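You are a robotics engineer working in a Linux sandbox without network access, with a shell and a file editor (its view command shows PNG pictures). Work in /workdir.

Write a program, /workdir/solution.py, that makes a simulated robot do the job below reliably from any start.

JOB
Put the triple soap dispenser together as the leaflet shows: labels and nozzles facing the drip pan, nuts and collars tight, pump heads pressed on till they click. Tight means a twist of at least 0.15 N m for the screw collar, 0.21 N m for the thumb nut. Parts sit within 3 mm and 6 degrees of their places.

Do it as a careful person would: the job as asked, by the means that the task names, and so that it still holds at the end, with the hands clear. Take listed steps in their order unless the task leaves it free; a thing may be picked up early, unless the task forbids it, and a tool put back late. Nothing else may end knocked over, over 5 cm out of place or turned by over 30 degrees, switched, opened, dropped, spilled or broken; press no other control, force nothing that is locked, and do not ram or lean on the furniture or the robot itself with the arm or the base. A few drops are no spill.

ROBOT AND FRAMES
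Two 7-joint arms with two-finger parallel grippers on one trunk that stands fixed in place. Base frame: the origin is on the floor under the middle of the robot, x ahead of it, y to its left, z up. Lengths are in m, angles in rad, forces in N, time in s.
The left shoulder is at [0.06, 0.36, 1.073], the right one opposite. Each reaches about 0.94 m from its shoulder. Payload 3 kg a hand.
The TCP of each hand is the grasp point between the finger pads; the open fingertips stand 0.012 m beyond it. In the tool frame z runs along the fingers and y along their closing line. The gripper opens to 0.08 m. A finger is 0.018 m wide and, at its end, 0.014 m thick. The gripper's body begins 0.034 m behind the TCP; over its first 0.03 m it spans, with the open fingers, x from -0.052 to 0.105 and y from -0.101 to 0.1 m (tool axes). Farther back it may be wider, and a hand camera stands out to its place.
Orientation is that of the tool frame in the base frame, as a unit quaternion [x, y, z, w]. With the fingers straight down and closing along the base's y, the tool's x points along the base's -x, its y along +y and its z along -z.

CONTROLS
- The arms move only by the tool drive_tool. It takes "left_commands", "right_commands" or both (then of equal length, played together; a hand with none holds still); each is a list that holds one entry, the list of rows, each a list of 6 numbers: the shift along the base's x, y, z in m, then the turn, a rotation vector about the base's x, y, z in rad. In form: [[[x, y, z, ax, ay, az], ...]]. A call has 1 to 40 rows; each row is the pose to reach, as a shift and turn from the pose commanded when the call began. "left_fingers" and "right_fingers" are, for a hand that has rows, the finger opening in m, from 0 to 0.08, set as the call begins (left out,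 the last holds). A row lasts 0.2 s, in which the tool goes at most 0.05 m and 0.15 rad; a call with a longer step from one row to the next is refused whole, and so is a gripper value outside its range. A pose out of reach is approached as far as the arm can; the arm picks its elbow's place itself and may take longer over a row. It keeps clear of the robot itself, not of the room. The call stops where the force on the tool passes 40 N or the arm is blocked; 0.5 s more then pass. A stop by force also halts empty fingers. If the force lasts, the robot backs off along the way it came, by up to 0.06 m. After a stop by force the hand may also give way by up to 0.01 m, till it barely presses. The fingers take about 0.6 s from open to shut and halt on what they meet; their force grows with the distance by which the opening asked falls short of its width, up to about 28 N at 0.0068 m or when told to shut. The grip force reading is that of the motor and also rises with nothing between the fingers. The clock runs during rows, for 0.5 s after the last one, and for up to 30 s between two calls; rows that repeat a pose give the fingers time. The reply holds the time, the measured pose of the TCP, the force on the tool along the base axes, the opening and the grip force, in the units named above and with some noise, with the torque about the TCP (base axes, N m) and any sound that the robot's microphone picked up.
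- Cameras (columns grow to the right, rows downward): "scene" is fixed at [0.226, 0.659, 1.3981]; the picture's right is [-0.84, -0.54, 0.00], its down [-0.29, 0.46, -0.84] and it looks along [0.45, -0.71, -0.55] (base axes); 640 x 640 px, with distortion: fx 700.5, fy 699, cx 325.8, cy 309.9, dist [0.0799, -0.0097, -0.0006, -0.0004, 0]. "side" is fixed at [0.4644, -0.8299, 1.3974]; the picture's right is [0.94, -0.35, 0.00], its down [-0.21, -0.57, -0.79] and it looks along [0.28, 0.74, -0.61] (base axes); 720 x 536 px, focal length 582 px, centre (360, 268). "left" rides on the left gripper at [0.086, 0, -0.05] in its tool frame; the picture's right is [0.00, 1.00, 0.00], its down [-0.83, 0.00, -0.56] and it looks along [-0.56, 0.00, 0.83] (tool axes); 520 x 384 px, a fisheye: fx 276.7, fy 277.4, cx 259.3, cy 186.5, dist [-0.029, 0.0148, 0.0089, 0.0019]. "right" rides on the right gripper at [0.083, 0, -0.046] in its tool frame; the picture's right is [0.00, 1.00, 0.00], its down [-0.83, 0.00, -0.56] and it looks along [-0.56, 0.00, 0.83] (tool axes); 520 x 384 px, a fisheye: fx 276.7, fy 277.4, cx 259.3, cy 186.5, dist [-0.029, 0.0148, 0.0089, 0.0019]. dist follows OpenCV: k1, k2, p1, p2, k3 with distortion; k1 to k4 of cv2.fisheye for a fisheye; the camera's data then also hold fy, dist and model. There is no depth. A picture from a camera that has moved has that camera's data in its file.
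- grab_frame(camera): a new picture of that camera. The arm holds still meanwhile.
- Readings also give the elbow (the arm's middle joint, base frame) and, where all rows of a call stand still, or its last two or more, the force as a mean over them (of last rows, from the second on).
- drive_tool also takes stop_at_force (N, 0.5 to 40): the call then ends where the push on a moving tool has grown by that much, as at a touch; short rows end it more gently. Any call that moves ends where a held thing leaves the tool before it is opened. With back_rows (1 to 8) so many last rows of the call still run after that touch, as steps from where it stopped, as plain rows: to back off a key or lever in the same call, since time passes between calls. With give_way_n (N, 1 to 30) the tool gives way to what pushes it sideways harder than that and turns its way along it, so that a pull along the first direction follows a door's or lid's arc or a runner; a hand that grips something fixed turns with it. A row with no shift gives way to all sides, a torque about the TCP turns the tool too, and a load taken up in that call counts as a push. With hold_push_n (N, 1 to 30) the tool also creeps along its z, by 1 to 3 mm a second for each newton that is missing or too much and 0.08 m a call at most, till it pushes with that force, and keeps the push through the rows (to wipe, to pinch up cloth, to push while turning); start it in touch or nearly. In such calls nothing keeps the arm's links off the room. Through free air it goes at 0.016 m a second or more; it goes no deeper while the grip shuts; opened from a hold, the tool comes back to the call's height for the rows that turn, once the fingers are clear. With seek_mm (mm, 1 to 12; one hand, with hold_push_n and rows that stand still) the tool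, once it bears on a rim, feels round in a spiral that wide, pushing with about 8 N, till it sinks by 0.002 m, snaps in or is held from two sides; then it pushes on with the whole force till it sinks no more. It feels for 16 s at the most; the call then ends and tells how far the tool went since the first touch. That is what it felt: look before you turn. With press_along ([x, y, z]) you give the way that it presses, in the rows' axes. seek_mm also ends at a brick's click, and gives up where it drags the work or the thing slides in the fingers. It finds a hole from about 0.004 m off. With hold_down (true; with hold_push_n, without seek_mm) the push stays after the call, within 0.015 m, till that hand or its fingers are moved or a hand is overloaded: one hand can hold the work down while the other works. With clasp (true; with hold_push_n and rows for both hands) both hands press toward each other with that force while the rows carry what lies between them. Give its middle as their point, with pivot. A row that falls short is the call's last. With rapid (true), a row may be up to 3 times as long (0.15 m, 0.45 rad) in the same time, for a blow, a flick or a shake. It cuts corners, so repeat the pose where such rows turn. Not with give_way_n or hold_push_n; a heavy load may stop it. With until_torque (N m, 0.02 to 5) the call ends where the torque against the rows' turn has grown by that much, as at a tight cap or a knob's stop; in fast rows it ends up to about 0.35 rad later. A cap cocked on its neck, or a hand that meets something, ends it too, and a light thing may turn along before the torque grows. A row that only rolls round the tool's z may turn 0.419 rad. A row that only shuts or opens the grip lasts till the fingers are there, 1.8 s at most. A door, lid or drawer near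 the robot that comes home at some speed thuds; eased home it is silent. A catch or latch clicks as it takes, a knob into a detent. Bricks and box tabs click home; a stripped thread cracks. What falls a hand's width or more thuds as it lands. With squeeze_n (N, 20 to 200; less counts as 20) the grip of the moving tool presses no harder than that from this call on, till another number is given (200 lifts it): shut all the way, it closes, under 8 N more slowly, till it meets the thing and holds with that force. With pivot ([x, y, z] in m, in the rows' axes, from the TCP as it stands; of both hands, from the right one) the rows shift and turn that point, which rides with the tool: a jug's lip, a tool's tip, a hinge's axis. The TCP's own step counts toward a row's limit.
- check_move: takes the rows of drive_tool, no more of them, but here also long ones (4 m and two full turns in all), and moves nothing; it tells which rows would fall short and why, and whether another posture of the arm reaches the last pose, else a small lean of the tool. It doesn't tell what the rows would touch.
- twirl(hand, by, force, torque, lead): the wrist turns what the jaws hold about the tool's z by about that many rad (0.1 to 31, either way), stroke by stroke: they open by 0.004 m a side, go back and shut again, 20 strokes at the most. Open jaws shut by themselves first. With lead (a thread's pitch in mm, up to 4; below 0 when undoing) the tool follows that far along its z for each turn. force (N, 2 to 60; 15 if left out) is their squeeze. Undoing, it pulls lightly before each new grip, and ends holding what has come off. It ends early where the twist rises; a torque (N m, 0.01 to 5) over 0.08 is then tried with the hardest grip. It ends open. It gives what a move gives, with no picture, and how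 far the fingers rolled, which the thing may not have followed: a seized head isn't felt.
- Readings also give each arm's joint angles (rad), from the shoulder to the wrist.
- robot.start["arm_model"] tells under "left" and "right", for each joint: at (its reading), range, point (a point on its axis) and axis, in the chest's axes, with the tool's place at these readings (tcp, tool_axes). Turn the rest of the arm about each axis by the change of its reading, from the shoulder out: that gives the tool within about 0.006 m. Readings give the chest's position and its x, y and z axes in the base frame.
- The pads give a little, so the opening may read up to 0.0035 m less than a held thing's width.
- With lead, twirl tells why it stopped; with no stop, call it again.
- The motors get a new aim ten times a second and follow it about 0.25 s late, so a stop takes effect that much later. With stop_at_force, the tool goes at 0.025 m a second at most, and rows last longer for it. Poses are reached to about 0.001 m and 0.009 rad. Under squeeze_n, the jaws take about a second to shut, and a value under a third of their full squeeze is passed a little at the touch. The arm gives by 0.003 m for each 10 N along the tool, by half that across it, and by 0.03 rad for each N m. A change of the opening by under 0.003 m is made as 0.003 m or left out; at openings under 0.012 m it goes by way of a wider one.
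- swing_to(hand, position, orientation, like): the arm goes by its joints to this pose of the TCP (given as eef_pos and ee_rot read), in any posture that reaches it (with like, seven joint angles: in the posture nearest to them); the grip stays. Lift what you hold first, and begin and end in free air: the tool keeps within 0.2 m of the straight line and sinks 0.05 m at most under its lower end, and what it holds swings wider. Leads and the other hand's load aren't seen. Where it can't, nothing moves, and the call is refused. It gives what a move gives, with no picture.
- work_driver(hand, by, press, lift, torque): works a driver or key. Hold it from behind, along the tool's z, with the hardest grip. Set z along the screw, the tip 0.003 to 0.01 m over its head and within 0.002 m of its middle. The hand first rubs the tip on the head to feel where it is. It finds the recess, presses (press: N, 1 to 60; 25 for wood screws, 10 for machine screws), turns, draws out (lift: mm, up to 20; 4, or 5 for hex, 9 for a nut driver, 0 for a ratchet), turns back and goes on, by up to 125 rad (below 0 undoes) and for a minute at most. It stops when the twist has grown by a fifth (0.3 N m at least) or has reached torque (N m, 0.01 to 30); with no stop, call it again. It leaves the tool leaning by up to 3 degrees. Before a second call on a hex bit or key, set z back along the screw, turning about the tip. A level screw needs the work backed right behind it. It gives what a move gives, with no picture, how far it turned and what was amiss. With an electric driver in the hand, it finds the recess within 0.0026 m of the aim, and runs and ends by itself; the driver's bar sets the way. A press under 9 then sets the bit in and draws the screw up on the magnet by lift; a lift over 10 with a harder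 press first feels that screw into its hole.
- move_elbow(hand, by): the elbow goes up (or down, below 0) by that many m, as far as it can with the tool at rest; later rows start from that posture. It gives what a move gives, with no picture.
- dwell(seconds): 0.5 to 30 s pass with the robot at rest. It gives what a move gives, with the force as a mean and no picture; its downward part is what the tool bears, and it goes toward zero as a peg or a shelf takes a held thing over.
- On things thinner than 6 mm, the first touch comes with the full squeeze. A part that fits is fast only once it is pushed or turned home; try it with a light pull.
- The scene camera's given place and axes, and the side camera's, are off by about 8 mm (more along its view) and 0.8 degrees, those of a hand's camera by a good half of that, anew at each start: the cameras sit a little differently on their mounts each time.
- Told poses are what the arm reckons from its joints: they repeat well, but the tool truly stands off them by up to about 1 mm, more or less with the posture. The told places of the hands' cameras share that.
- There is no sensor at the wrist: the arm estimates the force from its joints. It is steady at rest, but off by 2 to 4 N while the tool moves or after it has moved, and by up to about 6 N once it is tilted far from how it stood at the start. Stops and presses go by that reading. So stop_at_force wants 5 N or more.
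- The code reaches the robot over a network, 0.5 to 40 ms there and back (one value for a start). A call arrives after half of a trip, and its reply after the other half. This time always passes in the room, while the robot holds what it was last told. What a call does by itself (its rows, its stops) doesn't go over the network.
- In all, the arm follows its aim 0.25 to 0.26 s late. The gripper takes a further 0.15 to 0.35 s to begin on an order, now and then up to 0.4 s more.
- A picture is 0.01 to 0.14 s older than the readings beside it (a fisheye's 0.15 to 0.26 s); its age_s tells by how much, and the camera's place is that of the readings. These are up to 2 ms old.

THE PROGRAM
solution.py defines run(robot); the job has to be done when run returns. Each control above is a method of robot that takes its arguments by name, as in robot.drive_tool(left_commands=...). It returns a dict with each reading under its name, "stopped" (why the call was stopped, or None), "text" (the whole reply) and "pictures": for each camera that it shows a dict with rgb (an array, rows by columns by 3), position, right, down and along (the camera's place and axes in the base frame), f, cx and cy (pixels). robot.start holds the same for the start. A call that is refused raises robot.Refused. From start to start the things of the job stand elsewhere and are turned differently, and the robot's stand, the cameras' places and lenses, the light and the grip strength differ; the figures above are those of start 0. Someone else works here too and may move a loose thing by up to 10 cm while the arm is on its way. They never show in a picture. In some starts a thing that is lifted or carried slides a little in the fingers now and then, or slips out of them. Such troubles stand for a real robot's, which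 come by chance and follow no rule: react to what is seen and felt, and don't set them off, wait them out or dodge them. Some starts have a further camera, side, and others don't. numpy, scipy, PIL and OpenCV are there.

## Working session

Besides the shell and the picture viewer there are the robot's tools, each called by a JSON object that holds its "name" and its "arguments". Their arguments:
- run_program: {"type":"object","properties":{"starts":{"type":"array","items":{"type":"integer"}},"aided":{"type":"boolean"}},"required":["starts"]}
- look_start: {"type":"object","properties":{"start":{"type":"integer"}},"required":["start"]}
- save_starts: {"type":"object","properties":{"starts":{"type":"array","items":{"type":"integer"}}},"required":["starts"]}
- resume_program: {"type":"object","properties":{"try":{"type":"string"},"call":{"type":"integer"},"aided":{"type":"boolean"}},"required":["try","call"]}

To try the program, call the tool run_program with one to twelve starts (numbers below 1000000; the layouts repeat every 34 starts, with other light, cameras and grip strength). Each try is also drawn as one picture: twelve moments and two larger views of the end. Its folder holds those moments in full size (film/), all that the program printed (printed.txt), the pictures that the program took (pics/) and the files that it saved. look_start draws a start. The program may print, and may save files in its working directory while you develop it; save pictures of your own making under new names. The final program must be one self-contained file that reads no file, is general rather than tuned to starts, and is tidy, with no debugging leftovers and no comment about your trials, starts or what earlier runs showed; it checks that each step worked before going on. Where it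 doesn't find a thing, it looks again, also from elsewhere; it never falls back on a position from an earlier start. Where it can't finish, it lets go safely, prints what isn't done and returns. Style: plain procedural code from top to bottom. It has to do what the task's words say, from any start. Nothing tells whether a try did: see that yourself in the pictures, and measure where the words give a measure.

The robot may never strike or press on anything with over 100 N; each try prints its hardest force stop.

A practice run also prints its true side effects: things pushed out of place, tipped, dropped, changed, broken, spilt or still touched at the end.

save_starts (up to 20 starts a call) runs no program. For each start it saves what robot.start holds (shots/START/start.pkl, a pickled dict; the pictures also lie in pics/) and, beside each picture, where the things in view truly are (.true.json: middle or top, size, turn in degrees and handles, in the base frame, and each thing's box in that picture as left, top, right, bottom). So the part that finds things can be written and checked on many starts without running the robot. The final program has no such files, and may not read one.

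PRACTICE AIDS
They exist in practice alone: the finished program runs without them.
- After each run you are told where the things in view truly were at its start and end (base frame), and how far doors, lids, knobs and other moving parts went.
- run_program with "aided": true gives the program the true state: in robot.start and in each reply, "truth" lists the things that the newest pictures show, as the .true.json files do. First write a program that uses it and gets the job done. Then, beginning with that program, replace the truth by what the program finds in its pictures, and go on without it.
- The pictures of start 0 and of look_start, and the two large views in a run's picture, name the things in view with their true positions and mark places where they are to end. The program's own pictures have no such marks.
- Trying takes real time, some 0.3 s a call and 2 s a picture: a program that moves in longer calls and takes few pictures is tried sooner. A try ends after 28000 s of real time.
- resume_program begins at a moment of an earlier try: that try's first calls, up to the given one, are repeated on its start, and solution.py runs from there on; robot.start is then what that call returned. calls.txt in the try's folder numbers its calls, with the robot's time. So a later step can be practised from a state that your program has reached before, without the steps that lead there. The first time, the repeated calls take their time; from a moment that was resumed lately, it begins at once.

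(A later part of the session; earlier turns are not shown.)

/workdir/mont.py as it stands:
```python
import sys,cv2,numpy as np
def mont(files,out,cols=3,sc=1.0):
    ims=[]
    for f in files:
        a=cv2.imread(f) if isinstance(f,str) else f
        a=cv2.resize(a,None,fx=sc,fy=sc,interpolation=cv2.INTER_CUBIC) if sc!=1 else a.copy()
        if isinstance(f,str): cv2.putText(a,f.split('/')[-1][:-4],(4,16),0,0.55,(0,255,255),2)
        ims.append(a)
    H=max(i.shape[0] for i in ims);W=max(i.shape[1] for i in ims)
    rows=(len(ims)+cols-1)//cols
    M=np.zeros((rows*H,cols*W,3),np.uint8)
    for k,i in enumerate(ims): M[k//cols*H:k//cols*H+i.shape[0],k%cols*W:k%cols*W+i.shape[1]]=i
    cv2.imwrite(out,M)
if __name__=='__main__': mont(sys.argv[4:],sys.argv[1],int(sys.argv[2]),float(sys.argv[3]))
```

```bash
cd /workdir; cat src/h_act.py src/z_main.py src/zz_dev.py stress.py
```

```text
# ---------------------------------------------------------------- handling parts

# How far above its seat a part may stop and still be in it, and by what turns to try again if it isn't.
SEAT_PLAY = {'pan': 0.0022, 'grate': 0.0035, 'flask': 0.007, 'bar': 0.006, 'nut': 0.004, 'pump': 0.005, 'collar': 0.004, 'head': 0.004}
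RETRY_TURN = {'pan': 0.01, 'grate': 0.008, 'flask': 0.035, 'bar': 0.005}
RETRIES = [(0, 0, 0), (0.002, 0, 1), (-0.002, 0, -1), (0, 0.0025, 1.5), (0, -0.0025, -1.5)]
# The twist to screw to, and the thread's pitch in mm.
THREADS = {'nut': (0.29, 1.25), 'collar': (0.22, 3)}
# How far a part goes down from its seat when it is made fast.
TRAVEL = {'nut': 0.007, 'collar': 0.006, 'head': 0.006}


def set_fingers(hand, width):
    move(hand, *[state['aim'][hand]] * 5, fingers=width)


def push(hand, rows, **options):
    """Pushes straight down with a set force and then takes the load off the arm. Returns the push's reply."""
    reply = call('drive_tool', **{hand + '_commands': [[[0.0] * 6] * rows]}, press_along=[0, 0, -1], **options)
    for _ in range(5):
        force = np.array(state['readings'][hand + '_ft_force'])
        if np.linalg.norm(force) < 6:
            break
        call('drive_tool', **{hand + '_commands': [[[*map(float, force * (0.00015, 0.00015, 0.0003)), 0.0, 0.0, 0.0]]]})
    forget_aim(hand)
    return reply


def confirm(part, views, spread=0.003):
    """Refits a part in pictures from close by. Raises a mishap if it isn't where it was."""
    trial, others = dict(part), scenery(part)
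    tilt = 0.08 if part['kind'] == 'head' else 0.005
    share = refit(trial, views, others, (spread, spread, 0.0005 if len(views) == 1 else spread, tilt, tilt, 0.04))
    colour = coloured_share(trial, views, others)
    note('confirm', part['name'], share, colour, edge_evidence(trial, views, others), 1000 * (middle(trial) - middle(part)), against_truth(trial))  # DEV
    if share < (0.2 if part['doubted'] else 0.3) or colour < 0.3 and edge_evidence(trial, views, others) < 0.33:
        part.update(lost=True, doubted=True)
        raise Mishap('the %s is not where it was' % part['name'])
    part['pose'] = trial['pose']
    if part['kind'] == 'flask':
        read_label(part, views)
        if gap(trial['pose'], part['pose'])[1] > 0.1:
            raise Mishap('the label is on another side')


def grip_pose(part, grip, planned):
    """The hand's pose for a grip on the part as it now lies; a round part's own turn doesn't count."""
    tool = part['pose'] @ grip['tool']
    return pose(tool[:3, 3], planned[:3, :3]) if part['kind'] in ROUND else tool


def reach_for(hand, part, grip, way):
    """Brings the open fingers around a part, looking at it on the way."""
    back = (way['hover'] - way['tool'])[:3, 3]
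    use(hand)
    travel(hand, shifted(grip_pose(part, grip, way['tool']), back), fingers=grip['open'])
    confirm(part, [look(hand)])
    tool = grip_pose(part, grip, way['tool'])
    state['retreat'] = back
    move(hand, shifted(tool, 0.9 * back), step=0.02)
    if move(hand, tool, step=0.02, stop_at_force=8) and gap(tool_pose(hand), tool)[0] > 0.002:
        part['lost'] = True
        raise bump(hand, 'the fingers met something on their way to the %s' % part['name'])
    confirm(part, [look(hand)], 0.0015)
    tool = grip_pose(part, grip, tool)
    if gap(tool, tool_pose(hand))[0] > 0.0008:
        move(hand, tool, step=0.01, stop_at_force=8)


def take_hold(hand, part, grip):
    """Shuts the fingers on the part and returns its pose in the hand."""
    set_fingers(hand, 0)
    note('gripped', part['name'], opening(hand), grip['width'], state['readings'][hand + '_grip_force'], state['readings'][hand + '_ft_force'])  # DEV
    if abs(opening(hand) - grip['width']) > 0.0035 or opening(hand) < 0.001:
        state['setbacks'].append((hand, tool_pose(hand)))
        set_fingers(hand, grip['open'])
        part['lost'] = True
        raise Mishap('the fingers did not close on the %s' % part['name'])
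    error = np.linalg.inv(tool_pose(hand)) @ part['pose'] @ grip['tool']
    turned = Rotation.from_matrix(error[:3, :3]).as_rotvec()
    return nudged(np.eye(4), np.r_[error[:3, 3] * (1, 0, 1), turned * (0, 1, 1)]) @ np.linalg.inv(grip['tool'])


def check_hold(plan, stopped):
    """Raises a mishap if the part has left the fingers."""
    if opening(plan['hand']) < max(0.001, plan['grip']['width'] - 0.015) or 'left the tool' in (stopped or ''):
        plan['part'].update(pose=tool_pose(plan['hand']) @ plan['held'], lost=True, fallen=True)
        state['carrying'] = None
        raise Slip('the %s slipped out of the fingers' % plan['part']['name'])
    return stopped


def carry(plan, *targets, **options):
    """Moves the hand that holds a part; nothing but a wanted touch may stop it."""
    stopped = check_hold(plan, move(plan['hand'], *targets, **options))
    if stopped and 'stop_at_force' not in options:
        raise bump(plan['hand'], stopped)
    return stopped


def refit_held(plan):
    """Looks whether the part has slid in the fingers."""
    view = look(plan['hand'])
    part = dict(plan['part'], pose=view['tool'] @ plan['held'])
    share = refit(part, [view], [], (0.0015, 0.0006, 0.003, 0.012, 0.04, 0.03), view['tool'])
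    fitted = np.linalg.inv(view['tool']) @ part['pose']
    change = fitted @ np.linalg.inv(plan['held'])  # DEV
    note('held', part['name'], share, 1000 * change[:3, 3], np.degrees(Rotation.from_matrix(change[:3, :3]).as_rotvec()), against_truth(part), view['width'])  # DEV
    if share > 0.25:
        plan['held'] = fitted


def feel_into_seat(plan, place):
    """Feels around with the held part while it keeps sinking toward its seat; this may drag the base."""
    hand, kind = plan['hand'], plan['part']['kind']
    state['base doubted'] = True
    height = (tool_pose(hand) @ plan['held'] - place)[2, 3]
    for _ in range(4):
        check_hold(plan, push(hand, 3, hold_push_n=8, seek_mm=3 if kind == 'pan' else 4)['stopped'])
        miss = (tool_pose(hand) @ plan['held'] - place)[:3, 3]
        note('sought', kind, 1000 * miss)  # DEV
        if miss[2] < SEAT_PLAY[kind] or miss[2] > height - 0.0015 or np.linalg.norm(miss[:2]) > 0.005:
            break
        height = miss[2]


def put_down(plan, place, way, snug):
    """Carries the held part to a place and lowers it until it bears. Tells whether it went all the way."""
    hand, part, kind = plan['hand'], plan['part'], plan['part']['kind']
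    rise = (way['lifted'] - way['tool'])[2, 3] + 0.002

    def tool_at(height, aside=(0, 0), yaw=0):
        return shifted(turned_about(place, place[:3, 3], turn(UP, yaw)), (*aside, height)) @ np.linalg.inv(plan['held'])

    def miss():
        return (tool_pose(hand) @ plan['held'] - place)[:3, 3]

    above = shifted(tool_at(0), (way['out'] - way['tool'])[:3, 3])
    for corner in route(hand, tool_pose(hand), above, opening(hand), obstacles(part), apply(plan['held'], SKIN[kind])):
        carry(plan, corner, step=0.03)
    check_arrival(hand, above)
    found = None
    for *aside, turns in RETRIES if snug else RETRIES[:1]:
        refit_held(plan)
        aside, yaw = aside if found is None else found, turns * RETRY_TURN.get(kind, 0) * (found is None)
        carry(plan, tool_at(rise, aside, yaw), step=0.015, stop_at_force=8)
        carry(plan, tool_at(-0.005, aside, yaw), step=0.004, stop_at_force=6)
        note('lowered', part['name'], 1000 * miss()[2], bool(state['readings']['stopped']), 1000 * np.array(aside))  # DEV
        if not snug:
            return miss()[2] < 0.012
        first = miss()[2]
        if first > SEAT_PLAY[kind]:
            feel_into_seat(plan, place)
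        astray = np.linalg.norm(miss()[:2]) > 0.008
        if abs(miss()[2]) < SEAT_PLAY[kind] and not astray:
            if kind in ('pan', 'grate') and np.linalg.norm(miss()[:2]) > 0.0015:
                carry(plan, tool_at(miss()[2] + 0.0005), step=0.002, stop_at_force=6)
            return True
        tipped = tool_pose(hand)[:3, :3] @ tool_at(0)[:3, :3].T
        found = miss()[:2] - 0.0012 * unit(tipped[2, :2]) if first - miss()[2] > 0.002 and found is None else None
        carry(plan, shifted(tool_pose(hand), (rise - miss()[2]) * UP), step=0.01)
        if astray:
            break
        carry(plan, tool_at(rise + 0.004), step=0.01)
    return False


def let_go(plan, way):
    hand = plan['hand']
    set_fingers(hand, plan['grip']['release'])
    state['carrying'] = None
    move(hand, shifted(tool_pose(hand), (way['hover'] - way['tool'])[:3, 3]), step=0.015)


def transfer(plan):
    """Carries out a planned transfer; a part that can't get to its goal is put back. Looks where it has ended."""
    hand, part, goal, way = plan['hand'], plan['part'], plan['goal'], plan['pick']
    note('PLAN', part['name'], hand, plan['cost'], 'spare' if goal['spare'] else 'seat', way['tool'][:3, 2:].T, plan['place']['tool'][:3, 2:].T, plan['grip']['width'])  # DEV
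    place = shifted(goal['pose'], use(hand))
    reach_for(hand, part, plan['grip'], way)
    plan['held'] = take_hold(hand, part, plan['grip'])
    gripped, mounted = tool_pose(hand), part['mounted']
    part.update(mounted=False, fast=False, haunts=[part['pose'], place])
    state.update(retreat=None, carrying=plan)
    try:
        carry(plan, *[shifted(gripped, (way[corner] - way['tool'])[:3, 3]) for corner in ('lifted', 'out')], step=0.015)
        if not put_down(plan, place, plan['place'], not goal['spare']):
            raise Mishap('the %s did not go into its seat' % part['name'])
        way, mounted = plan['place'], not goal['spare']
    except Slip:
        raise
    except Mishap as mishap:
        note('MISHAP', str(mishap))  # DEV
        state['setbacks'].append((hand, plan['place']['tool']))
        state['base doubted'] = True
        place = part['pose']
        carry(plan, shifted(tool_pose(hand), 0.02 * UP), step=0.01, stop_at_force=15)
        put_down(plan, place, way, part['kind'] == 'pump')
    let_go(plan, way)
    part.update(pose=place, doubted=False, mounted=mounted, haunts=[])
    confirm(part, check_base(part) if mounted and state['base doubted'] else [look(hand)], 0.0015)


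def recover(mishap):
    """Gets the hand empty and clear after a mishap; what it still holds is lowered until it bears."""
    note('MISHAP', str(mishap))  # DEV
    hand, plan = state['hand'], state['carrying']
    if plan:
        move(hand, shifted(tool_pose(hand), (TABLE_HEIGHT - tool_pose(hand)[2, 3]) * UP), step=0.01, stop_at_force=7)
        plan['part'].update(pose=tool_pose(hand) @ plan['held'], lost=True, fallen=True)
        let_go(plan, dict(tool=np.eye(4), hover=pose(0.06 * UP)))
    elif state['retreat'] is not None:
        move(hand, shifted(tool_pose(hand), state['retreat']), step=0.015)
    elif tool_pose(hand)[2, 3] < TABLE_HEIGHT + 0.22:
        move(hand, raised(hand, tool_pose(hand), tool_pose(hand)[2, 3] + 0.03), step=0.015)
    state['retreat'] = None


def persist(step, *arguments, tries=8):
    """Repeats a step until it gives a result, and recovers from mishaps on the way."""
    trouble = None
    for _ in range(tries):
        try:
            if state['base doubted']:
                check_base()
            for part in state['parts']:
                if part['lost'] and not part['missing']:
                    locate(part)
            result = step(*arguments)
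            if result:
                return result
        except Mishap as mishap:
            trouble = mishap
            recover(mishap)
    raise trouble or Mishap('it took too many tries')


def not_seen(name):
    """The mishap of needing a part that hasn't been found, after which it is looked for again."""
    for part in parts_named(name):
        part['missing'] = False
    return Mishap('the %s is nowhere to be seen' % name)


def sits_at(part, support, offset):
    """Whether the part is in its seat at that offset from the support, loose or made fast."""
    kind = part['kind']
    goal = min(goals_at(kind, support, offset), key=lambda goal: gap(part['pose'], goal['pose'])[1])
    error = np.linalg.inv(goal['pose']) @ part['pose']
    if part['fast']:
        return np.linalg.norm(error[:3, 3]) < 0.02
    upright = error[2, 2] > (0.96 if kind in (*ROUND, 'head') else 0.996)
    facing = kind in ROUND or abs(np.arctan2(error[1, 0], error[0, 0])) < 0.075
    centred = np.linalg.norm(error[:2, 3]) < (0.0025 if kind == 'grate' else 0.004)
    return upright and facing and centred and -0.012 < error[2, 3] < SEAT_PLAY[kind]


def fill_seat(name, support, offset):
    """Takes the next step toward having a part of that name fast in its seat. Returns the part once it is."""
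    parts = [part for part in parts_named(name) if not part['lost'] and not part['done']]
    for part in parts:
        if sits_at(part, support, offset):
            part['mounted'] = True
            if name in TRAVEL:
                make_fast(part, support, offset)
            part['done'] = True
            return part
    if not parts:
        raise not_seen(name)
    if name in POCKETS:
        look_for_label(parts[0])
    plans = [plan_move(part, goals_at(part['kind'], support, offset)) for part in parts if part['mounted'] or not any(p['mounted'] for p in parts)]
    plan = min(filter(None, plans), key=lambda plan: plan['cost'], default=None) or next(filter(None, map(plan_clearing, parts)), None)
    if plan is None:
        for part in parts:
            part['lost'] = True
        state['leeway'] = min(1.3, state['leeway'] + 0.1)
        raise Mishap('there is no way to move the ' + name)
    transfer(plan)
    state['leeway'] = 1.0
    return None


def install(name, support, offset):
    return persist(fill_seat, name, support, offset, tries=12)


def bring_bar_forward():
    """The bar lies behind the base, where the flasks would shut it in."""
    bar, = parts_named('bar')
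    if bar['lost']:
        raise not_seen('bar')
    if apply(np.linalg.inv(state['base']['pose']), middle(bar))[0] < 0.02:
        return True
    plan = plan_transfer(bar, [dict(pose=place, spare=True, cost=0) for place in spare_places(bar)], {}, 5)
    if plan is None:
        raise Mishap('there is no way to move the bar')
    transfer(plan)
    return False


def from_above(part, grip):
    """The hand and the way for an upright grip on a seated part."""
    things, choices = obstacles(part), []
    for hand, yaw in itertools.product(HANDS, np.radians(range(0, 360, 30))):
        tool = pose(apply(part['pose'], grip['tool'][:3, 3]), downward(yaw))
        cost = strain(hand, tool) + 0.3 * (hand != state['hand']) + 0.05 * abs(wrist_roll(hand, tool))
        choices.append((cost + tightness(hand, tool, grip['open'], things), hand, tool))
    _, hand, tool = min(choices, key=lambda choice: choice[0])
    return hand, dict(tool=tool, hover=shifted(tool, 0.06 * UP))


def tighten(part):
    """Screws a nut or a collar down. Tells whether it has become tight."""
    kind = part['kind']
    torque, lead = THREADS[kind]
    grip = dict(GRIPS[kind][0], tool=shifted(GRIPS[kind][0]['tool'], 0.0015 * UP))
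    hand, way = from_above(part, grip)
    reach_for(hand, part, grip, way)
    start, sunk = state['aim'][hand], 0.0
    part['fast'] = state['base doubted'] = True
    for _ in range(6):
        reply = call('twirl', hand=hand, by=10, torque=torque, lead=lead)
        forget_aim(hand)
        sunk = min(TRAVEL[kind], sunk + reply['fingers rolled'] * lead / (2000 * np.pi))
        note('twirl', kind, (reply['stopped'] or '')[-16:], reply['fingers rolled'], 1000 * (tool_pose(hand) - start)[:3, 3])  # DEV
        if reply['stopped']:
            break
        move(hand, shifted(start, -sunk * UP), angle_step=0.4)
    move(hand, shifted(tool_pose(hand), 0.06 * UP), step=0.02)
    state['retreat'] = None
    return 'torque asked for' in (reply['stopped'] or '')


def heard_snap(reply):
    return 'snap' in reply['text'] or 'click' in reply['text']


def press_home(head):
    """Presses a pump head on its stem with closed fingers, harder if need be. Tells whether it has snapped on."""
    hand, way = from_above(head, dict(tool=pose((0, 0, 0.02 + FINGERTIP)), open=0))
    tool = shifted(way['tool'], use(hand))
    travel(hand, shifted(tool, 0.03 * UP), fingers=0)
    move(hand, shifted(tool, -0.01 * UP), step=0.004, stop_at_force=6)
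    snapped = any(heard_snap(push(hand, 12, hold_push_n=force)) for force in (24, 30))
    if not snapped:
        move(hand, shifted(tool, -0.022 * UP), step=0.002)
        snapped = heard_snap(state['readings'])
        push(hand, 3, hold_push_n=5)
    sunk = (tool - tool_pose(hand))[2, 3]
    note('press', snapped, 1000 * sunk)  # DEV
    move(hand, shifted(tool_pose(hand), 0.07 * UP), step=0.02)
    head['fast'] |= snapped or 0.005 < sunk < 0.009
    return head['fast']


def make_fast(part, support, offset):
    """Screws or presses a seated part home, and looks whether it has gone all the way down."""
    kind = part['kind']
    home = press_home(part) if kind == 'head' else tighten(part)
    part['pose'] = shifted(part['pose'], (support['pose'][2, 3] + offset[2] - TRAVEL[kind] * part['fast'] - part['pose'][2, 3]) * UP)
    confirm(part, check_base(part), 0.002)
    height = part['pose'][2, 3] - support['pose'][2, 3] - offset[2] + TRAVEL[kind]
    note('home', kind, home, 1000 * height)  # DEV
    if not home or height > 0.0035:
        raise Mishap('the %s has not gone home' % kind)


# ---------------------------------------------------------------- the job

def get_ready():
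    move('right', PARKED['right'], fingers=0.08)
    for hand in HANDS:
        get_bearings(hand)
    for hand in HANDS[::-1]:
        persist(touch_down, hand)
    state['base doubted'] = True


def assemble():
    base = state['base']
    pan = install('pan', base, (-0.062, 0, 0.012))
    install('grate', pan, (0, 0, 0.004))
    persist(bring_bar_forward)
    flasks = [install(name, base, (0, y, 0.012)) for name, y in reversed(POCKETS.items())]
    install('bar', base, (0, 0, 0.104))
    for y in POSTS:
        install('nut', base, (0, y, 0.1175))
    pumps = [install('pump', flask, (0, 0, 0.116)) for flask in reversed(flasks)]
    for pump in reversed(pumps):
        install('collar', pump, (0, 0, -0.0065))
    for pump in pumps:
        install('head', pump, (0, 0, 0.024))


def stand_back():
    hand = state['hand']
    move(hand, raised(hand, tool_pose(hand), PARKED[hand][2, 3]), PARKED[hand])


def run(robot):
    names = [*POCKETS, 'bar', 'pan', *['collar'] * 3, *['pump'] * 3, 'grate', *['head'] * 3, *['nut'] * 2]
    parts = [dict(number=number, name=name, kind='flask' if name in POCKETS else name, side='left' if number < 8 else 'right',
                  pose=None, haunts=[], lost=True, missing=False, fallen=False, doubted=False, mounted=False, fast=False, done=False)
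             for number, name in enumerate(names)]
    state.update({'robot': robot, 'readings': dict(robot.start), 'aim': {}, 'free moves': {}, 'hand': 'left', 'retreat': None, 'carrying': None,
                  'mount': {hand: np.zeros(6) for hand in HANDS}, 'bias': {hand: np.zeros(3) for hand in HANDS},
                  'mat colour': {}, 'mat': dict(kind='mat', pose=None), 'base': dict(kind='base', pose=None),
                  'base doubted': False, 'tangled': False, 'leeway': 1.0, 'parts': parts, 'setbacks': [], 'random': np.random.default_rng(0)})
    for hand in HANDS:
        forget_aim(hand)
    try:
        get_ready()
        assemble()
    except Mishap as mishap:
        print('Stopped because %s. Not in place: %s.' % (mishap, ', '.join(part['name'] for part in parts if not part['done'])))
    stand_back()


# ---- DEV
import time as _time, pickle as _pickle, traceback as _tb
_RESUME = None
def _resumed(): assemble(); stand_back()
_NAME = {'pan': 'drip pan', 'grate': 'drip grate', 'bar': 'lock bar', 'nut': 'thumb nut', 'pump': 'dip tube pump', 'collar': 'screw collar', 'head': 'pump head'}
_MID = {'flask': (0, 0, .058), 'pump': (0, 0, -.035), 'bar': (0, 0, .003), 'pan': (0, 0, .009), 'grate': (0, 0, .014), 'collar': (0, 0, .0085), 'head': (-.02, 0, .01), 'nut': (0, 0, .0085)}
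_D = {'n': 0, 'truth': [], 'views': []}
def _f(a):
    if isinstance(a, (float, np.floating)): return '%.4g' % a if abs(a) < .1 else '%.2f' % a
    if isinstance(a, np.ndarray) or isinstance(a, list) and a and isinstance(a[0], (float, int)):
        a = np.array(a, float).ravel(); return '[' + ' '.join(('%.4f' if abs(a).max() < .05 else '%.3f' if abs(a).max() <= 1.1 and len(a) != 3 else '%.1f' if abs(a).max() > 1.1 else '%.3f') % x for x in a) + ']'
    return str(a)
def note(*a):
    line = '%d t%.0f ' % (_D['n'], state['readings']['t']) + ' '.join(map(_f, a))
    with open('log.txt', 'a') as f: f.write(line + '\n')
    if a[0] == 'MISHAP' and a[1] != _D.get('last'): print(line[:80]); _D['last'] = a[1]
def against_truth(p):
    T = [t for t in _D['truth'] if t['name'] == _NAME.get(p['name'], p['name'] + ' flask')]
    if not T: return ''
    c = apply(p['pose'], np.array(_MID[p['kind']])); t = min(T, key=lambda t: np.linalg.norm(c - t['centre']))
    yaw = (np.degrees(np.arctan2(p['pose'][1, 0], p['pose'][0, 0])) - t['yaw'] - 90 + 180) % 360 - 180
    return 'TRUTH(err %s tilt %.0f/%d%s)' % (_f(1000 * (c - t['centre']) + 1e-9).replace('000', ''), np.degrees(np.arccos(min(1, p['pose'][2, 2]))), t['tilt'], '' if p['kind'] in ROUND else ' dyaw %.0f' % yaw)
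class _Spy:
    def __init__(s, r): s.r = r; s.start = r.start; s.Refused = r.Refused
    def __getattr__(s, k):
        def f(**kw):
            r = getattr(s.r, k)(**kw); _D['n'] += 1
            if r.get('truth'): _D['truth'] = r['truth']['things'] if isinstance(r['truth'], dict) else r['truth']
            if 'heard' in r.get('text', ''): note('HEARD', k, r['text'][r['text'].index('heard'):][:60].replace('\n', ' '))
            if r.get('stopped') and 'changed by as much' not in r['stopped']: note('STOP', k, r['stopped'])
            return r
        return f
_look = look
def look(hand):
    v = _look(hand)
    _D['views'].append(dict(n=_D['n'], view={k: v[k] for k in v if k not in ('rgb', 'smooth', 'field')}, truth=_D['truth'], state=_pickle.dumps({k: state[k] for k in state if k not in ('robot', 'readings')})))
    return v
_run = run
def run(robot):
    t0 = _time.time()
    try:
        if _RESUME:
            r = robot.dwell(seconds=0.5); n = min(_RESUME, key=lambda n: abs(_RESUME[n][0] - r['t'])); _D['n'] = n + 1
            state.update(_pickle.loads(_RESUME[n][1]), robot=_Spy(robot), readings=dict(r)); _resumed()
        else: _run(_Spy(robot))
    except Exception: print(_tb.format_exc()[-900:]); note('CRASH', _tb.format_exc())
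    _pickle.dump(_D['views'], open('views.pkl', 'wb'))
    print('seated', sum(p['done'] for p in state['parts']), 'calls', _D['n'], 'real %.0f' % (_time.time() - t0))
_S = {'left': None, 'seen': set(), 'rng': None, 'p': .65}
_move, _take_hold, _locate, _note = move, take_hold, locate, note
def note(*a):
    _D['last'] = a[1] if a[0] == 'MISHAP' else None
    _note(*a)
def take_hold(hand, part, grip):
    r = _take_hold(hand, part, grip)
    if _S['rng'] is None: _S['rng'] = np.random.default_rng(int(1e4 * state['robot'].start['left_eef_pos'][0]))
    _S['left'] = _S['rng'].uniform(.9, 4.0) if part['number'] not in _S['seen'] and _S['rng'].random() < _S['p'] else None
    _S['seen'].add(part['number']); _S['t'] = _S['left']
    return r
def move(hand, *targets, step=0.045, angle_step=0.14, **options):
    plan = state['carrying']
    if not plan or _S['left'] is None or options: 
        if plan: _S['left'] = None
        return _move(hand, *targets, step=step, angle_step=angle_step, **options)
    poses = []
    for a, b in zip((state['aim'][hand], *targets), targets): poses += between(hand, a, b, step, angle_step)
    if _S['left'] > .2 * len(poses) + .3:
        _S['left'] -= .2 * len(poses) + .5
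        return _move(hand, *targets, step=step, angle_step=angle_step)
    k = int(np.clip(_S['left'] / .2 - 2, 0, len(poses) - 1)); _S['left'] = None
    if k: _move(hand, poses[k - 1], step=step, angle_step=angle_step)
    _move(hand, poses[min(k + 3, len(poses) - 1)], step=step, angle_step=angle_step, fingers=min(.08, max(.012, plan['grip']['width'] + .005)))
    set_fingers(hand, min(.08, max(.012, plan['grip']['width'] + .005)))
    plan['part']['_drop'] = (_D['n'], _S['t'])
    return 'the held thing left the tool'
def locate(part):
    d = part.pop('_drop', None); at = part['pose']; _locate(part)
    if d:
        inv = np.linalg.inv(state['mat']['pose'])
        note('DROP', part['name'], d[0], '%.1f' % d[1], 'from', apply(inv, middle(dict(part, pose=at))), 'LOST' if part['lost'] else 'at %s z%.2f' % (_f(apply(inv, middle(part))), part['pose'][2, 2]), against_truth(part))
def install(name, support, offset):
    if not support.get('fake'):
        try:
            misses = 0
            for _ in range(5):
                try: return persist(fill_seat, name, support, offset, tries=2)
                except Mishap as m:
                    misses += 'nowhere' in str(m) or 'no way' in str(m)
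                    if misses > 1 or 'nowhere' in str(m): raise
            raise Mishap('tries')
        except Mishap as m: note('FAIL', name, str(m)); print('FAIL', name, str(m)[:30])
    P = sorted([p for p in parts_named(name) if not p['done']], key=lambda p: not p['fallen'])
    P[0].update(done=True, missing=True)
    return dict(pose=goals_at(P[0]['kind'], support, offset)[0]['pose'], fake=True)
```

```bash
cd /workdir; cat t24.py off.py; for s in 35 39; do echo == $s; head -60 runs/028_start$s/log.txt | grep -v -E 'found|first|calib|touch' | cut -c1-170; done
```

```text
from off import *
run,name=sys.argv[1:3]
R=runviews(run); v,T=at(run,max(R)); part=[p for p in parts_named(name) if not p['done']][0]; part['lost']=False
L=np.linalg.inv(state['mat']['pose'])@part['pose']; print(L[:3], 'rise',free_height(part))
things=obstacles(part); out=[]
for g in GRIPS[part['kind']]:
    for hand in HANDS:
        a=part['pose']@g['tool']; lean=np.degrees(np.arccos(-a[2,2]))
        if lean<61:
            body=np.vstack([apply(a, HAND_SKIN), wrist_point(hand, a) + WRIST_SKIN])
            out.append((float(stretch(hand,a)),hand,g['width'],g['tool'][:3,3].round(3),round(lean),float(strain(hand,a)),a[:3,2].round(2),'roll',float(wrist_roll(hand,a)),'fing',1000*room_around(apply(a,finger_skin(round(g['open'],3))),things).min(),'body',1000*room_around(body,things).min()))
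for e in sorted(out,key=lambda e:e[0])[:14]: print('  ',*[round(x,3) if isinstance(x,float) else x for x in e])
t0=time.time(); p=plan_move(part,goals_at(part['kind'],state['base'],np.array((0,0,.012)))); print(p and (p['hand'],p['cost'],p['goal']['spare'],p['pick']['tool'][:3,2]),time.time()-t0)
import os; os.path.exists('/workdir/v/o.png') and os.remove('/workdir/v/o.png')
import glob,json,os,pickle,time,sys
src=''.join(open(f).read() for f in sorted(glob.glob('/workdir/src/[a-y]_*.py')))
exec(compile(src,'src','exec'))
np.set_printoptions(suppress=True,linewidth=200,precision=4)
CAM={'left':np.array([.086,0,-.05]),'right':np.array([.083,0,-.046])}
RC=np.array([[0,1,0],[-.829,0,-.559],[-.559,0,.829]]).T
def loadview(f,width=.08):
    p=json.load(open(f[:-4]+'.json')); p['rgb']=cv2.imread(f)[:,:,::-1].copy(); h=f[:-4].split('_')[-1]
    v=make_view(h,p,None,width); R=v['told'][:3,:3]@RC.T; v['tool']=pose(v['told'][:3,3]-R@CAM[h],R); v['name']=f
    return v
def survey(s):
    return {h:[loadview(f) for f in sorted(glob.glob(f'runs/014_start{s}/pics/*{h}.png'))[1:]] for h in HANDS}
STARTS=[0,2,3,4,11,14,16,19,24,25,28,32]
def truth(s):
    T={}
    for f in glob.glob(f'shots/{s%34}/pics/*.true.json'):
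        for t in json.load(open(f))['things']: T[(t['name'],tuple(t['centre']))]=t
    return list(T.values())
def y0of(s): return [t for t in truth(s) if t['name']=='lock bar'][0]['centre'][1]
def draw(view,things,others=(),sc=3,crop=None,found=False):
    a=cv2.resize(view['rgb'][:,:,::-1],None,fx=sc,fy=sc,interpolation=cv2.INTER_CUBIC); allp=[]
    for t in things:
        eye=camera_pose(view)[:3,3]; sp=max(.001,.008*np.linalg.norm(eye-t['pose'][:3,3]))
        S=edge_samples(t['kind'],apply(np.linalg.inv(t['pose']),eye),sp); P=apply(t['pose'],S[:,:3]); P=P[visible(view,P,[*things,*others])]
        uv=(project(view,P)+.5)*sc-.5; allp.append(uv)
        for q in uv: cv2.circle(a,(int(round(q[0])),int(round(q[1]))),1 if sc>2 else 0,(0,0,255),-1)
    if crop:
        c=allp[0].mean(0) if len(allp[0]) else (0,0); a=cv2.getRectSubPix(a,(crop,crop),(float(round(c[0])),float(round(c[1]))))
    return a
state['mount']={h:np.zeros(6) for h in HANDS}
from mont import mont
KIND={'flask':'flask','pump':'pump','bar':'bar','pan':'pan','grate':'grate','collar':'collar','head':'head','nut':'nut'}
MID={'flask':(0,0,.058),'pump':(0,0,-.035),'bar':(0,0,.003),'pan':(0,0,.009),'grate':(0,0,.014),'collar':(0,0,.0085),'head':(-.02,0,.01),'nut':(0,0,.0085)}
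def true_thing(t,dy=np.zeros(3)):
    k=t['name'].split()[-1]; R=turn(UP,np.radians(t['yaw']+90))
    return dict(kind=k,name=t['name'].replace(' flask','') if k=='flask' else k,pose=pose(np.array(t['centre'])-R@MID[k]+dy,R),tilt=t['tilt'])
def setup(s):
    C=pickle.load(open('v/cal2.pkl','rb'))
    for h in HANDS: state['mount'][h]=C[s,h][1]
    return {h:dict(kind='station',pose=C[s,h][2]) for h in HANDS}
def runviews(run):
    V=pickle.load(open(f'runs/{run}/views.pkl','rb')); out={}
    F=sorted((f for f in glob.glob(f"runs/{run}/pics/*.png") if not os.path.basename(f).startswith('000_')),key=lambda f:int(os.path.basename(f).split('_')[0]))
    if len(F)!=len(V): print('pics',len(F),'views',len(V))
    for e,f in zip(V,F): out[e['n']]=(f,e)
    return out
def at(run,n):
    """loads the state and the view of call n"""
    f,e=runviews(run)[n]; v={k:x for k,x in e['view'].items() if k not in('classes','tones')}
    v['rgb']=cv2.imread(f)[:,:,::-1].copy(); v['smooth']=cv2.GaussianBlur(np.sqrt(np.asarray(v['rgb'],np.float32)+10),(0,0),.7)
    state.update(pickle.loads(e['state'])); return v,e['truth']
def note(*a): print(*a)
def against_truth(p): return ''
_at=at
def at(run,n):
    r=_at(run,n); state.setdefault('leeway',1.0); [(p.setdefault('haunts',[]),p.setdefault('fallen',False)) for p in state['parts']]; state.setdefault('tangled',False)
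    if 'station' in state:
        st=state.pop('station'); state['mat']=dict(kind='mat',pose=st['pose']); state['base']=dict(kind='base',pose=st['pose'].copy())
        for p in state['parts']: p['mounted']=p['done']=p['seat'] is not None
    return r
== 35
83 t163 base 0.68 [0.607 0.154 -0.002] -0.07229 [0.765 0.002 0.749]
83 t163 PLAN pan left 0.07099 seat [0.000 0.000 -1.000 0.580 0.102 0.768] [0.000 0.000 -1.000 0.679 0.002 0.780] 0.0023
88 t173 confirm pan 0.79 0.99 0.66 [1.3 -0.3 -0.0] TRUTH(err [-0.1 1.2 0.4] tilt 0/0 dyaw 0)
92 t178 confirm pan 0.53 0.99 0.42 [0.092 -0.446 0.034] TRUTH(err [0.034 0.789 0.441] tilt 0/0 dyaw 0)
94 t181 gripped pan 0.0022 0.0023 29.10 [0.900 0.500 -0.100]
99 t186 MISHAP the pan slipped out of the fingers
116 t207 DROP pan 99 3.0 from [-0.062 0.000 0.076] at [-0.121 0.049 0.013] z1.00 TRUTH(err [-2.3 2.0 -2.0] tilt 0/15 dyaw -0)
116 t207 PLAN pan left 2.751e-05 seat [0.000 0.000 -1.000 0.620 0.051 0.772] [0.000 0.000 -1.000 0.679 0.002 0.780] 0.0023
121 t219 confirm pan 0.49 0.99 0.51 [1.2 -0.2 -0.1] TRUTH(err [-1.1 1.8 -2.0] tilt 0/15 dyaw -0)
125 t224 confirm pan 0.42 0.95 0.32 [0.463 0.139 0.002] TRUTH(err [-0.7 2.0 -2.0] tilt 0/15 dyaw 0)
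127 t227 gripped pan 0.0034 0.0023 29.40 [-0.3 0.7 2.7]
133 t232 held pan 0.72 [0.0 -0.2 2.0] [0.298 -0.078 0.192] TRUTH(err [0.5 1.5 0.8] tilt 0/1 dyaw -0) 0.0022
135 t234 lowered pan 0.74 True [0.0000 0.0000]
139 t239 confirm pan 0.76 1.00 0.64 [0.609 -0.372 0.017] TRUTH(err [0.6 1.7 -0.1] tilt 0/0 dyaw -0)
139 t239 PLAN grate left 0.37 seat [0.002 0.003 -1.000 0.604 -0.113 0.786] [0.000 0.000 -1.000 0.704 0.002 0.793] 0.0052
144 t246 confirm grate 0.17 0.45 0.08342 [-0.5 1.2 0.0] TRUTH(err [13.9 3.2 -0.5] tilt 0/0 dyaw -17)
144 t246 MISHAP the grate is not where it was
161 t268 PLAN grate left 0.37 seat [-0.000 0.000 -1.000 0.590 -0.113 0.787] [0.000 0.000 -1.000 0.704 0.002 0.793] 0.0052
166 t279 confirm grate 0.82 0.77 0.51 [0.466 0.100 0.008] TRUTH(err [0.0 1.8 -0.3] tilt 0/0 dyaw 0)
170 t283 confirm grate 0.56 0.80 0.43 [0.072 0.061 0.627] TRUTH(err [0.1 1.8 0.3] tilt 0/0 dyaw 0)
172 t286 gripped grate 0.0051 0.0052 29.00 [0.500 0.500 -0.100]
178 t292 held grate 0.67 [-0.176 0.111 0.003] [-0.066 0.069 0.046] TRUTH(err [-0.4 1.8 0.8] tilt 0/0 dyaw -0) 0.0051
180 t296 lowered grate 6.10 True [0.0000 0.0000]
182 t314 sought grate [-2.7 -2.7 5.7]
186 t316 held grate 0.68 [0.1 0.0 5.1] [-0.077 0.179 -0.041] TRUTH(err [0.4 1.7 0.5] tilt 0/0 dyaw 0) 0.005
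188 t318 lowered grate 14.50 True [2.0 0.0]
189 t318 STOP drive_tool stopped in row 3 (left hand): it sank and bears again, or is held from two sides; the commanded pose is now the measured one
189 t325 sought grate [0.5 -2.1 8.7]
191 t344 sought grate [-2.9 -3.4 1.0]
210 t371 base 0.74 [-0.150 -0.022 0.012] 0.10 [0.765 0.002 0.749]
210 t371 confirm grate 0.61 1.00 0.60 [-1.6 -0.5 -0.1] TRUTH(err [-0.2 2.0 -0.1] tilt 0/0 dyaw 0)
210 t371 PLAN bar right 2.07 spare [0.396 0.001 -0.918 0.847 -0.033 0.769] [-0.388 0.047 -0.921 0.606 -0.063 0.767] 0.0406
219 t390 confirm bar 0.57 0.85 0.57 [0.115 -0.671 0.078] TRUTH(err [-0.5 1.4 0.2] tilt 0/0 dyaw 0)
223 t394 confirm bar 0.56 0.91 0.49 [0.277 -0.657 0.167] TRUTH(err [-0.181 0.751 0.378] tilt 0/0 dyaw 0)
225 t397 gripped bar 0.0406 0.0406 29.30 [2.1 -1.5 3.2]
== 39
84 t170 base 0.69 [-0.082 0.164 0.000] -0.09134 [0.765 -0.000 0.749]
84 t170 PLAN pan left 0.06665 seat [0.000 -0.000 -1.000 0.581 0.099 0.769] [0.000 0.000 -1.000 0.680 -0.000 0.780] 0.0023
89 t179 confirm pan 0.64 0.99 0.62 [0.870 -0.471 -0.085] TRUTH(err [0.2 -1.2 0.9] tilt 0/0 dyaw 0)
93 t184 confirm pan 0.47 0.95 0.44 [0.235 0.876 -0.275] TRUTH(err [0.437 -0.349 0.668] tilt 0/0 dyaw 0)
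95 t187 gripped pan 0.0021 0.0023 41.70 [-1.3 -1.7 4.1]
100 t194 MISHAP the pan slipped out of the fingers
117 t215 DROP pan 100 3.8 from [-0.062 0.001 0.053] at [-0.062 0.001 0.021] z1.00 TRUTH(err [-0.292 -0.691 0.106] tilt 1/0 dyaw 0)
117 t215 PLAN grate left 0.40 seat [0.002 -0.001 -1.000 0.605 -0.115 0.787] [0.000 0.000 -1.000 0.703 0.000 0.793] 0.0052
122 t231 confirm grate 0.75 0.82 0.51 [-0.215 0.630 -0.063] TRUTH(err [0.202 -0.442 -0.203] tilt 0/0 dyaw 0)
126 t236 confirm grate 0.54 0.81 0.41 [0.252 0.223 0.074] TRUTH(err [0.456 -0.219 -0.129] tilt 0/0 dyaw 0)
127 t238 gripped grate 0.0052 0.0052 41.90 [-1.0 0.2 1.9]
130 t243 MISHAP the grate slipped out of the fingers
147 t264 DROP grate 130 1.7 from [-0.161 -0.114 0.138] at [-0.160 -0.131 0.009] z1.00 TRUTH(err [0.069 0.259 0.224] tilt 0/0 dyaw -180)
147 t264 PLAN grate left 0.40 seat [-0.000 0.000 -1.000 0.606 -0.132 0.781] [0.000 0.000 -1.000 0.703 0.000 0.793] 0.0052
152 t285 confirm grate 0.82 0.82 0.52 [0.188 0.353 -0.053] TRUTH(err [0.255 0.609 0.171] tilt 0/0 dyaw -180)
156 t289 confirm grate 0.57 0.89 0.40 [0.406 0.235 0.058] TRUTH(err [0.664 0.843 0.229] tilt 0/0 dyaw -180)
157 t292 gripped grate 0.005 0.0052 42.00 [0.5 -0.5 2.0]
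163 t298 held grate 0.56 [-0.148 0.299 -0.105] [-0.149 0.118 0.040] TRUTH(err [0.118 0.384 0.834] tilt 0/0 dyaw 180) 0.005
165 t302 lowered grate 0.23 True [0.0000 0.0000]
169 t306 confirm grate 0.36 1.00 0.39 [0.035 -0.131 0.017] TRUTH(err [0.632 0.203 0.123] tilt 0/0 dyaw -180)
169 t306 PLAN bar right 2.10 spare [0.404 -0.003 -0.915 0.848 -0.035 0.769] [-0.388 0.046 -0.921 0.607 -0.065 0.767] 0.0406
178 t324 confirm bar 0.63 0.76 0.55 [-0.087 0.141 0.397] TRUTH(err [-0.4 1.4 1.6] tilt 1/0 dyaw 0)
182 t329 confirm bar 0.56 0.86 0.47 [0.5 -1.1 0.2] TRUTH(err [0.1 0.3 1.9] tilt 1/0 dyaw 1)
184 t332 gripped bar 0.0405 0.0406 41.90 [0.4 -0.7 1.3]
188 t338 MISHAP the bar slipped out of the fingers
205 t358 DROP bar 188 2.6 from [0.061 -0.010 0.206] at [0.093 0.003 0.015] z1.00 TRUTH(err [0.2 1.2 1.5] tilt 0/0 dyaw 1)
205 t358 MISHAP there is no way to move the bar
205 t358 MISHAP there is no way to move the bar
205 t358 MISHAP there is no way to move the bar
205 t358 MISHAP there is no way to move the bar
205 t358 MISHAP there is no way to move the bar
205 t358 MISHAP there is no way to move the bar
205 t358 MISHAP there is no way to move the bar
```

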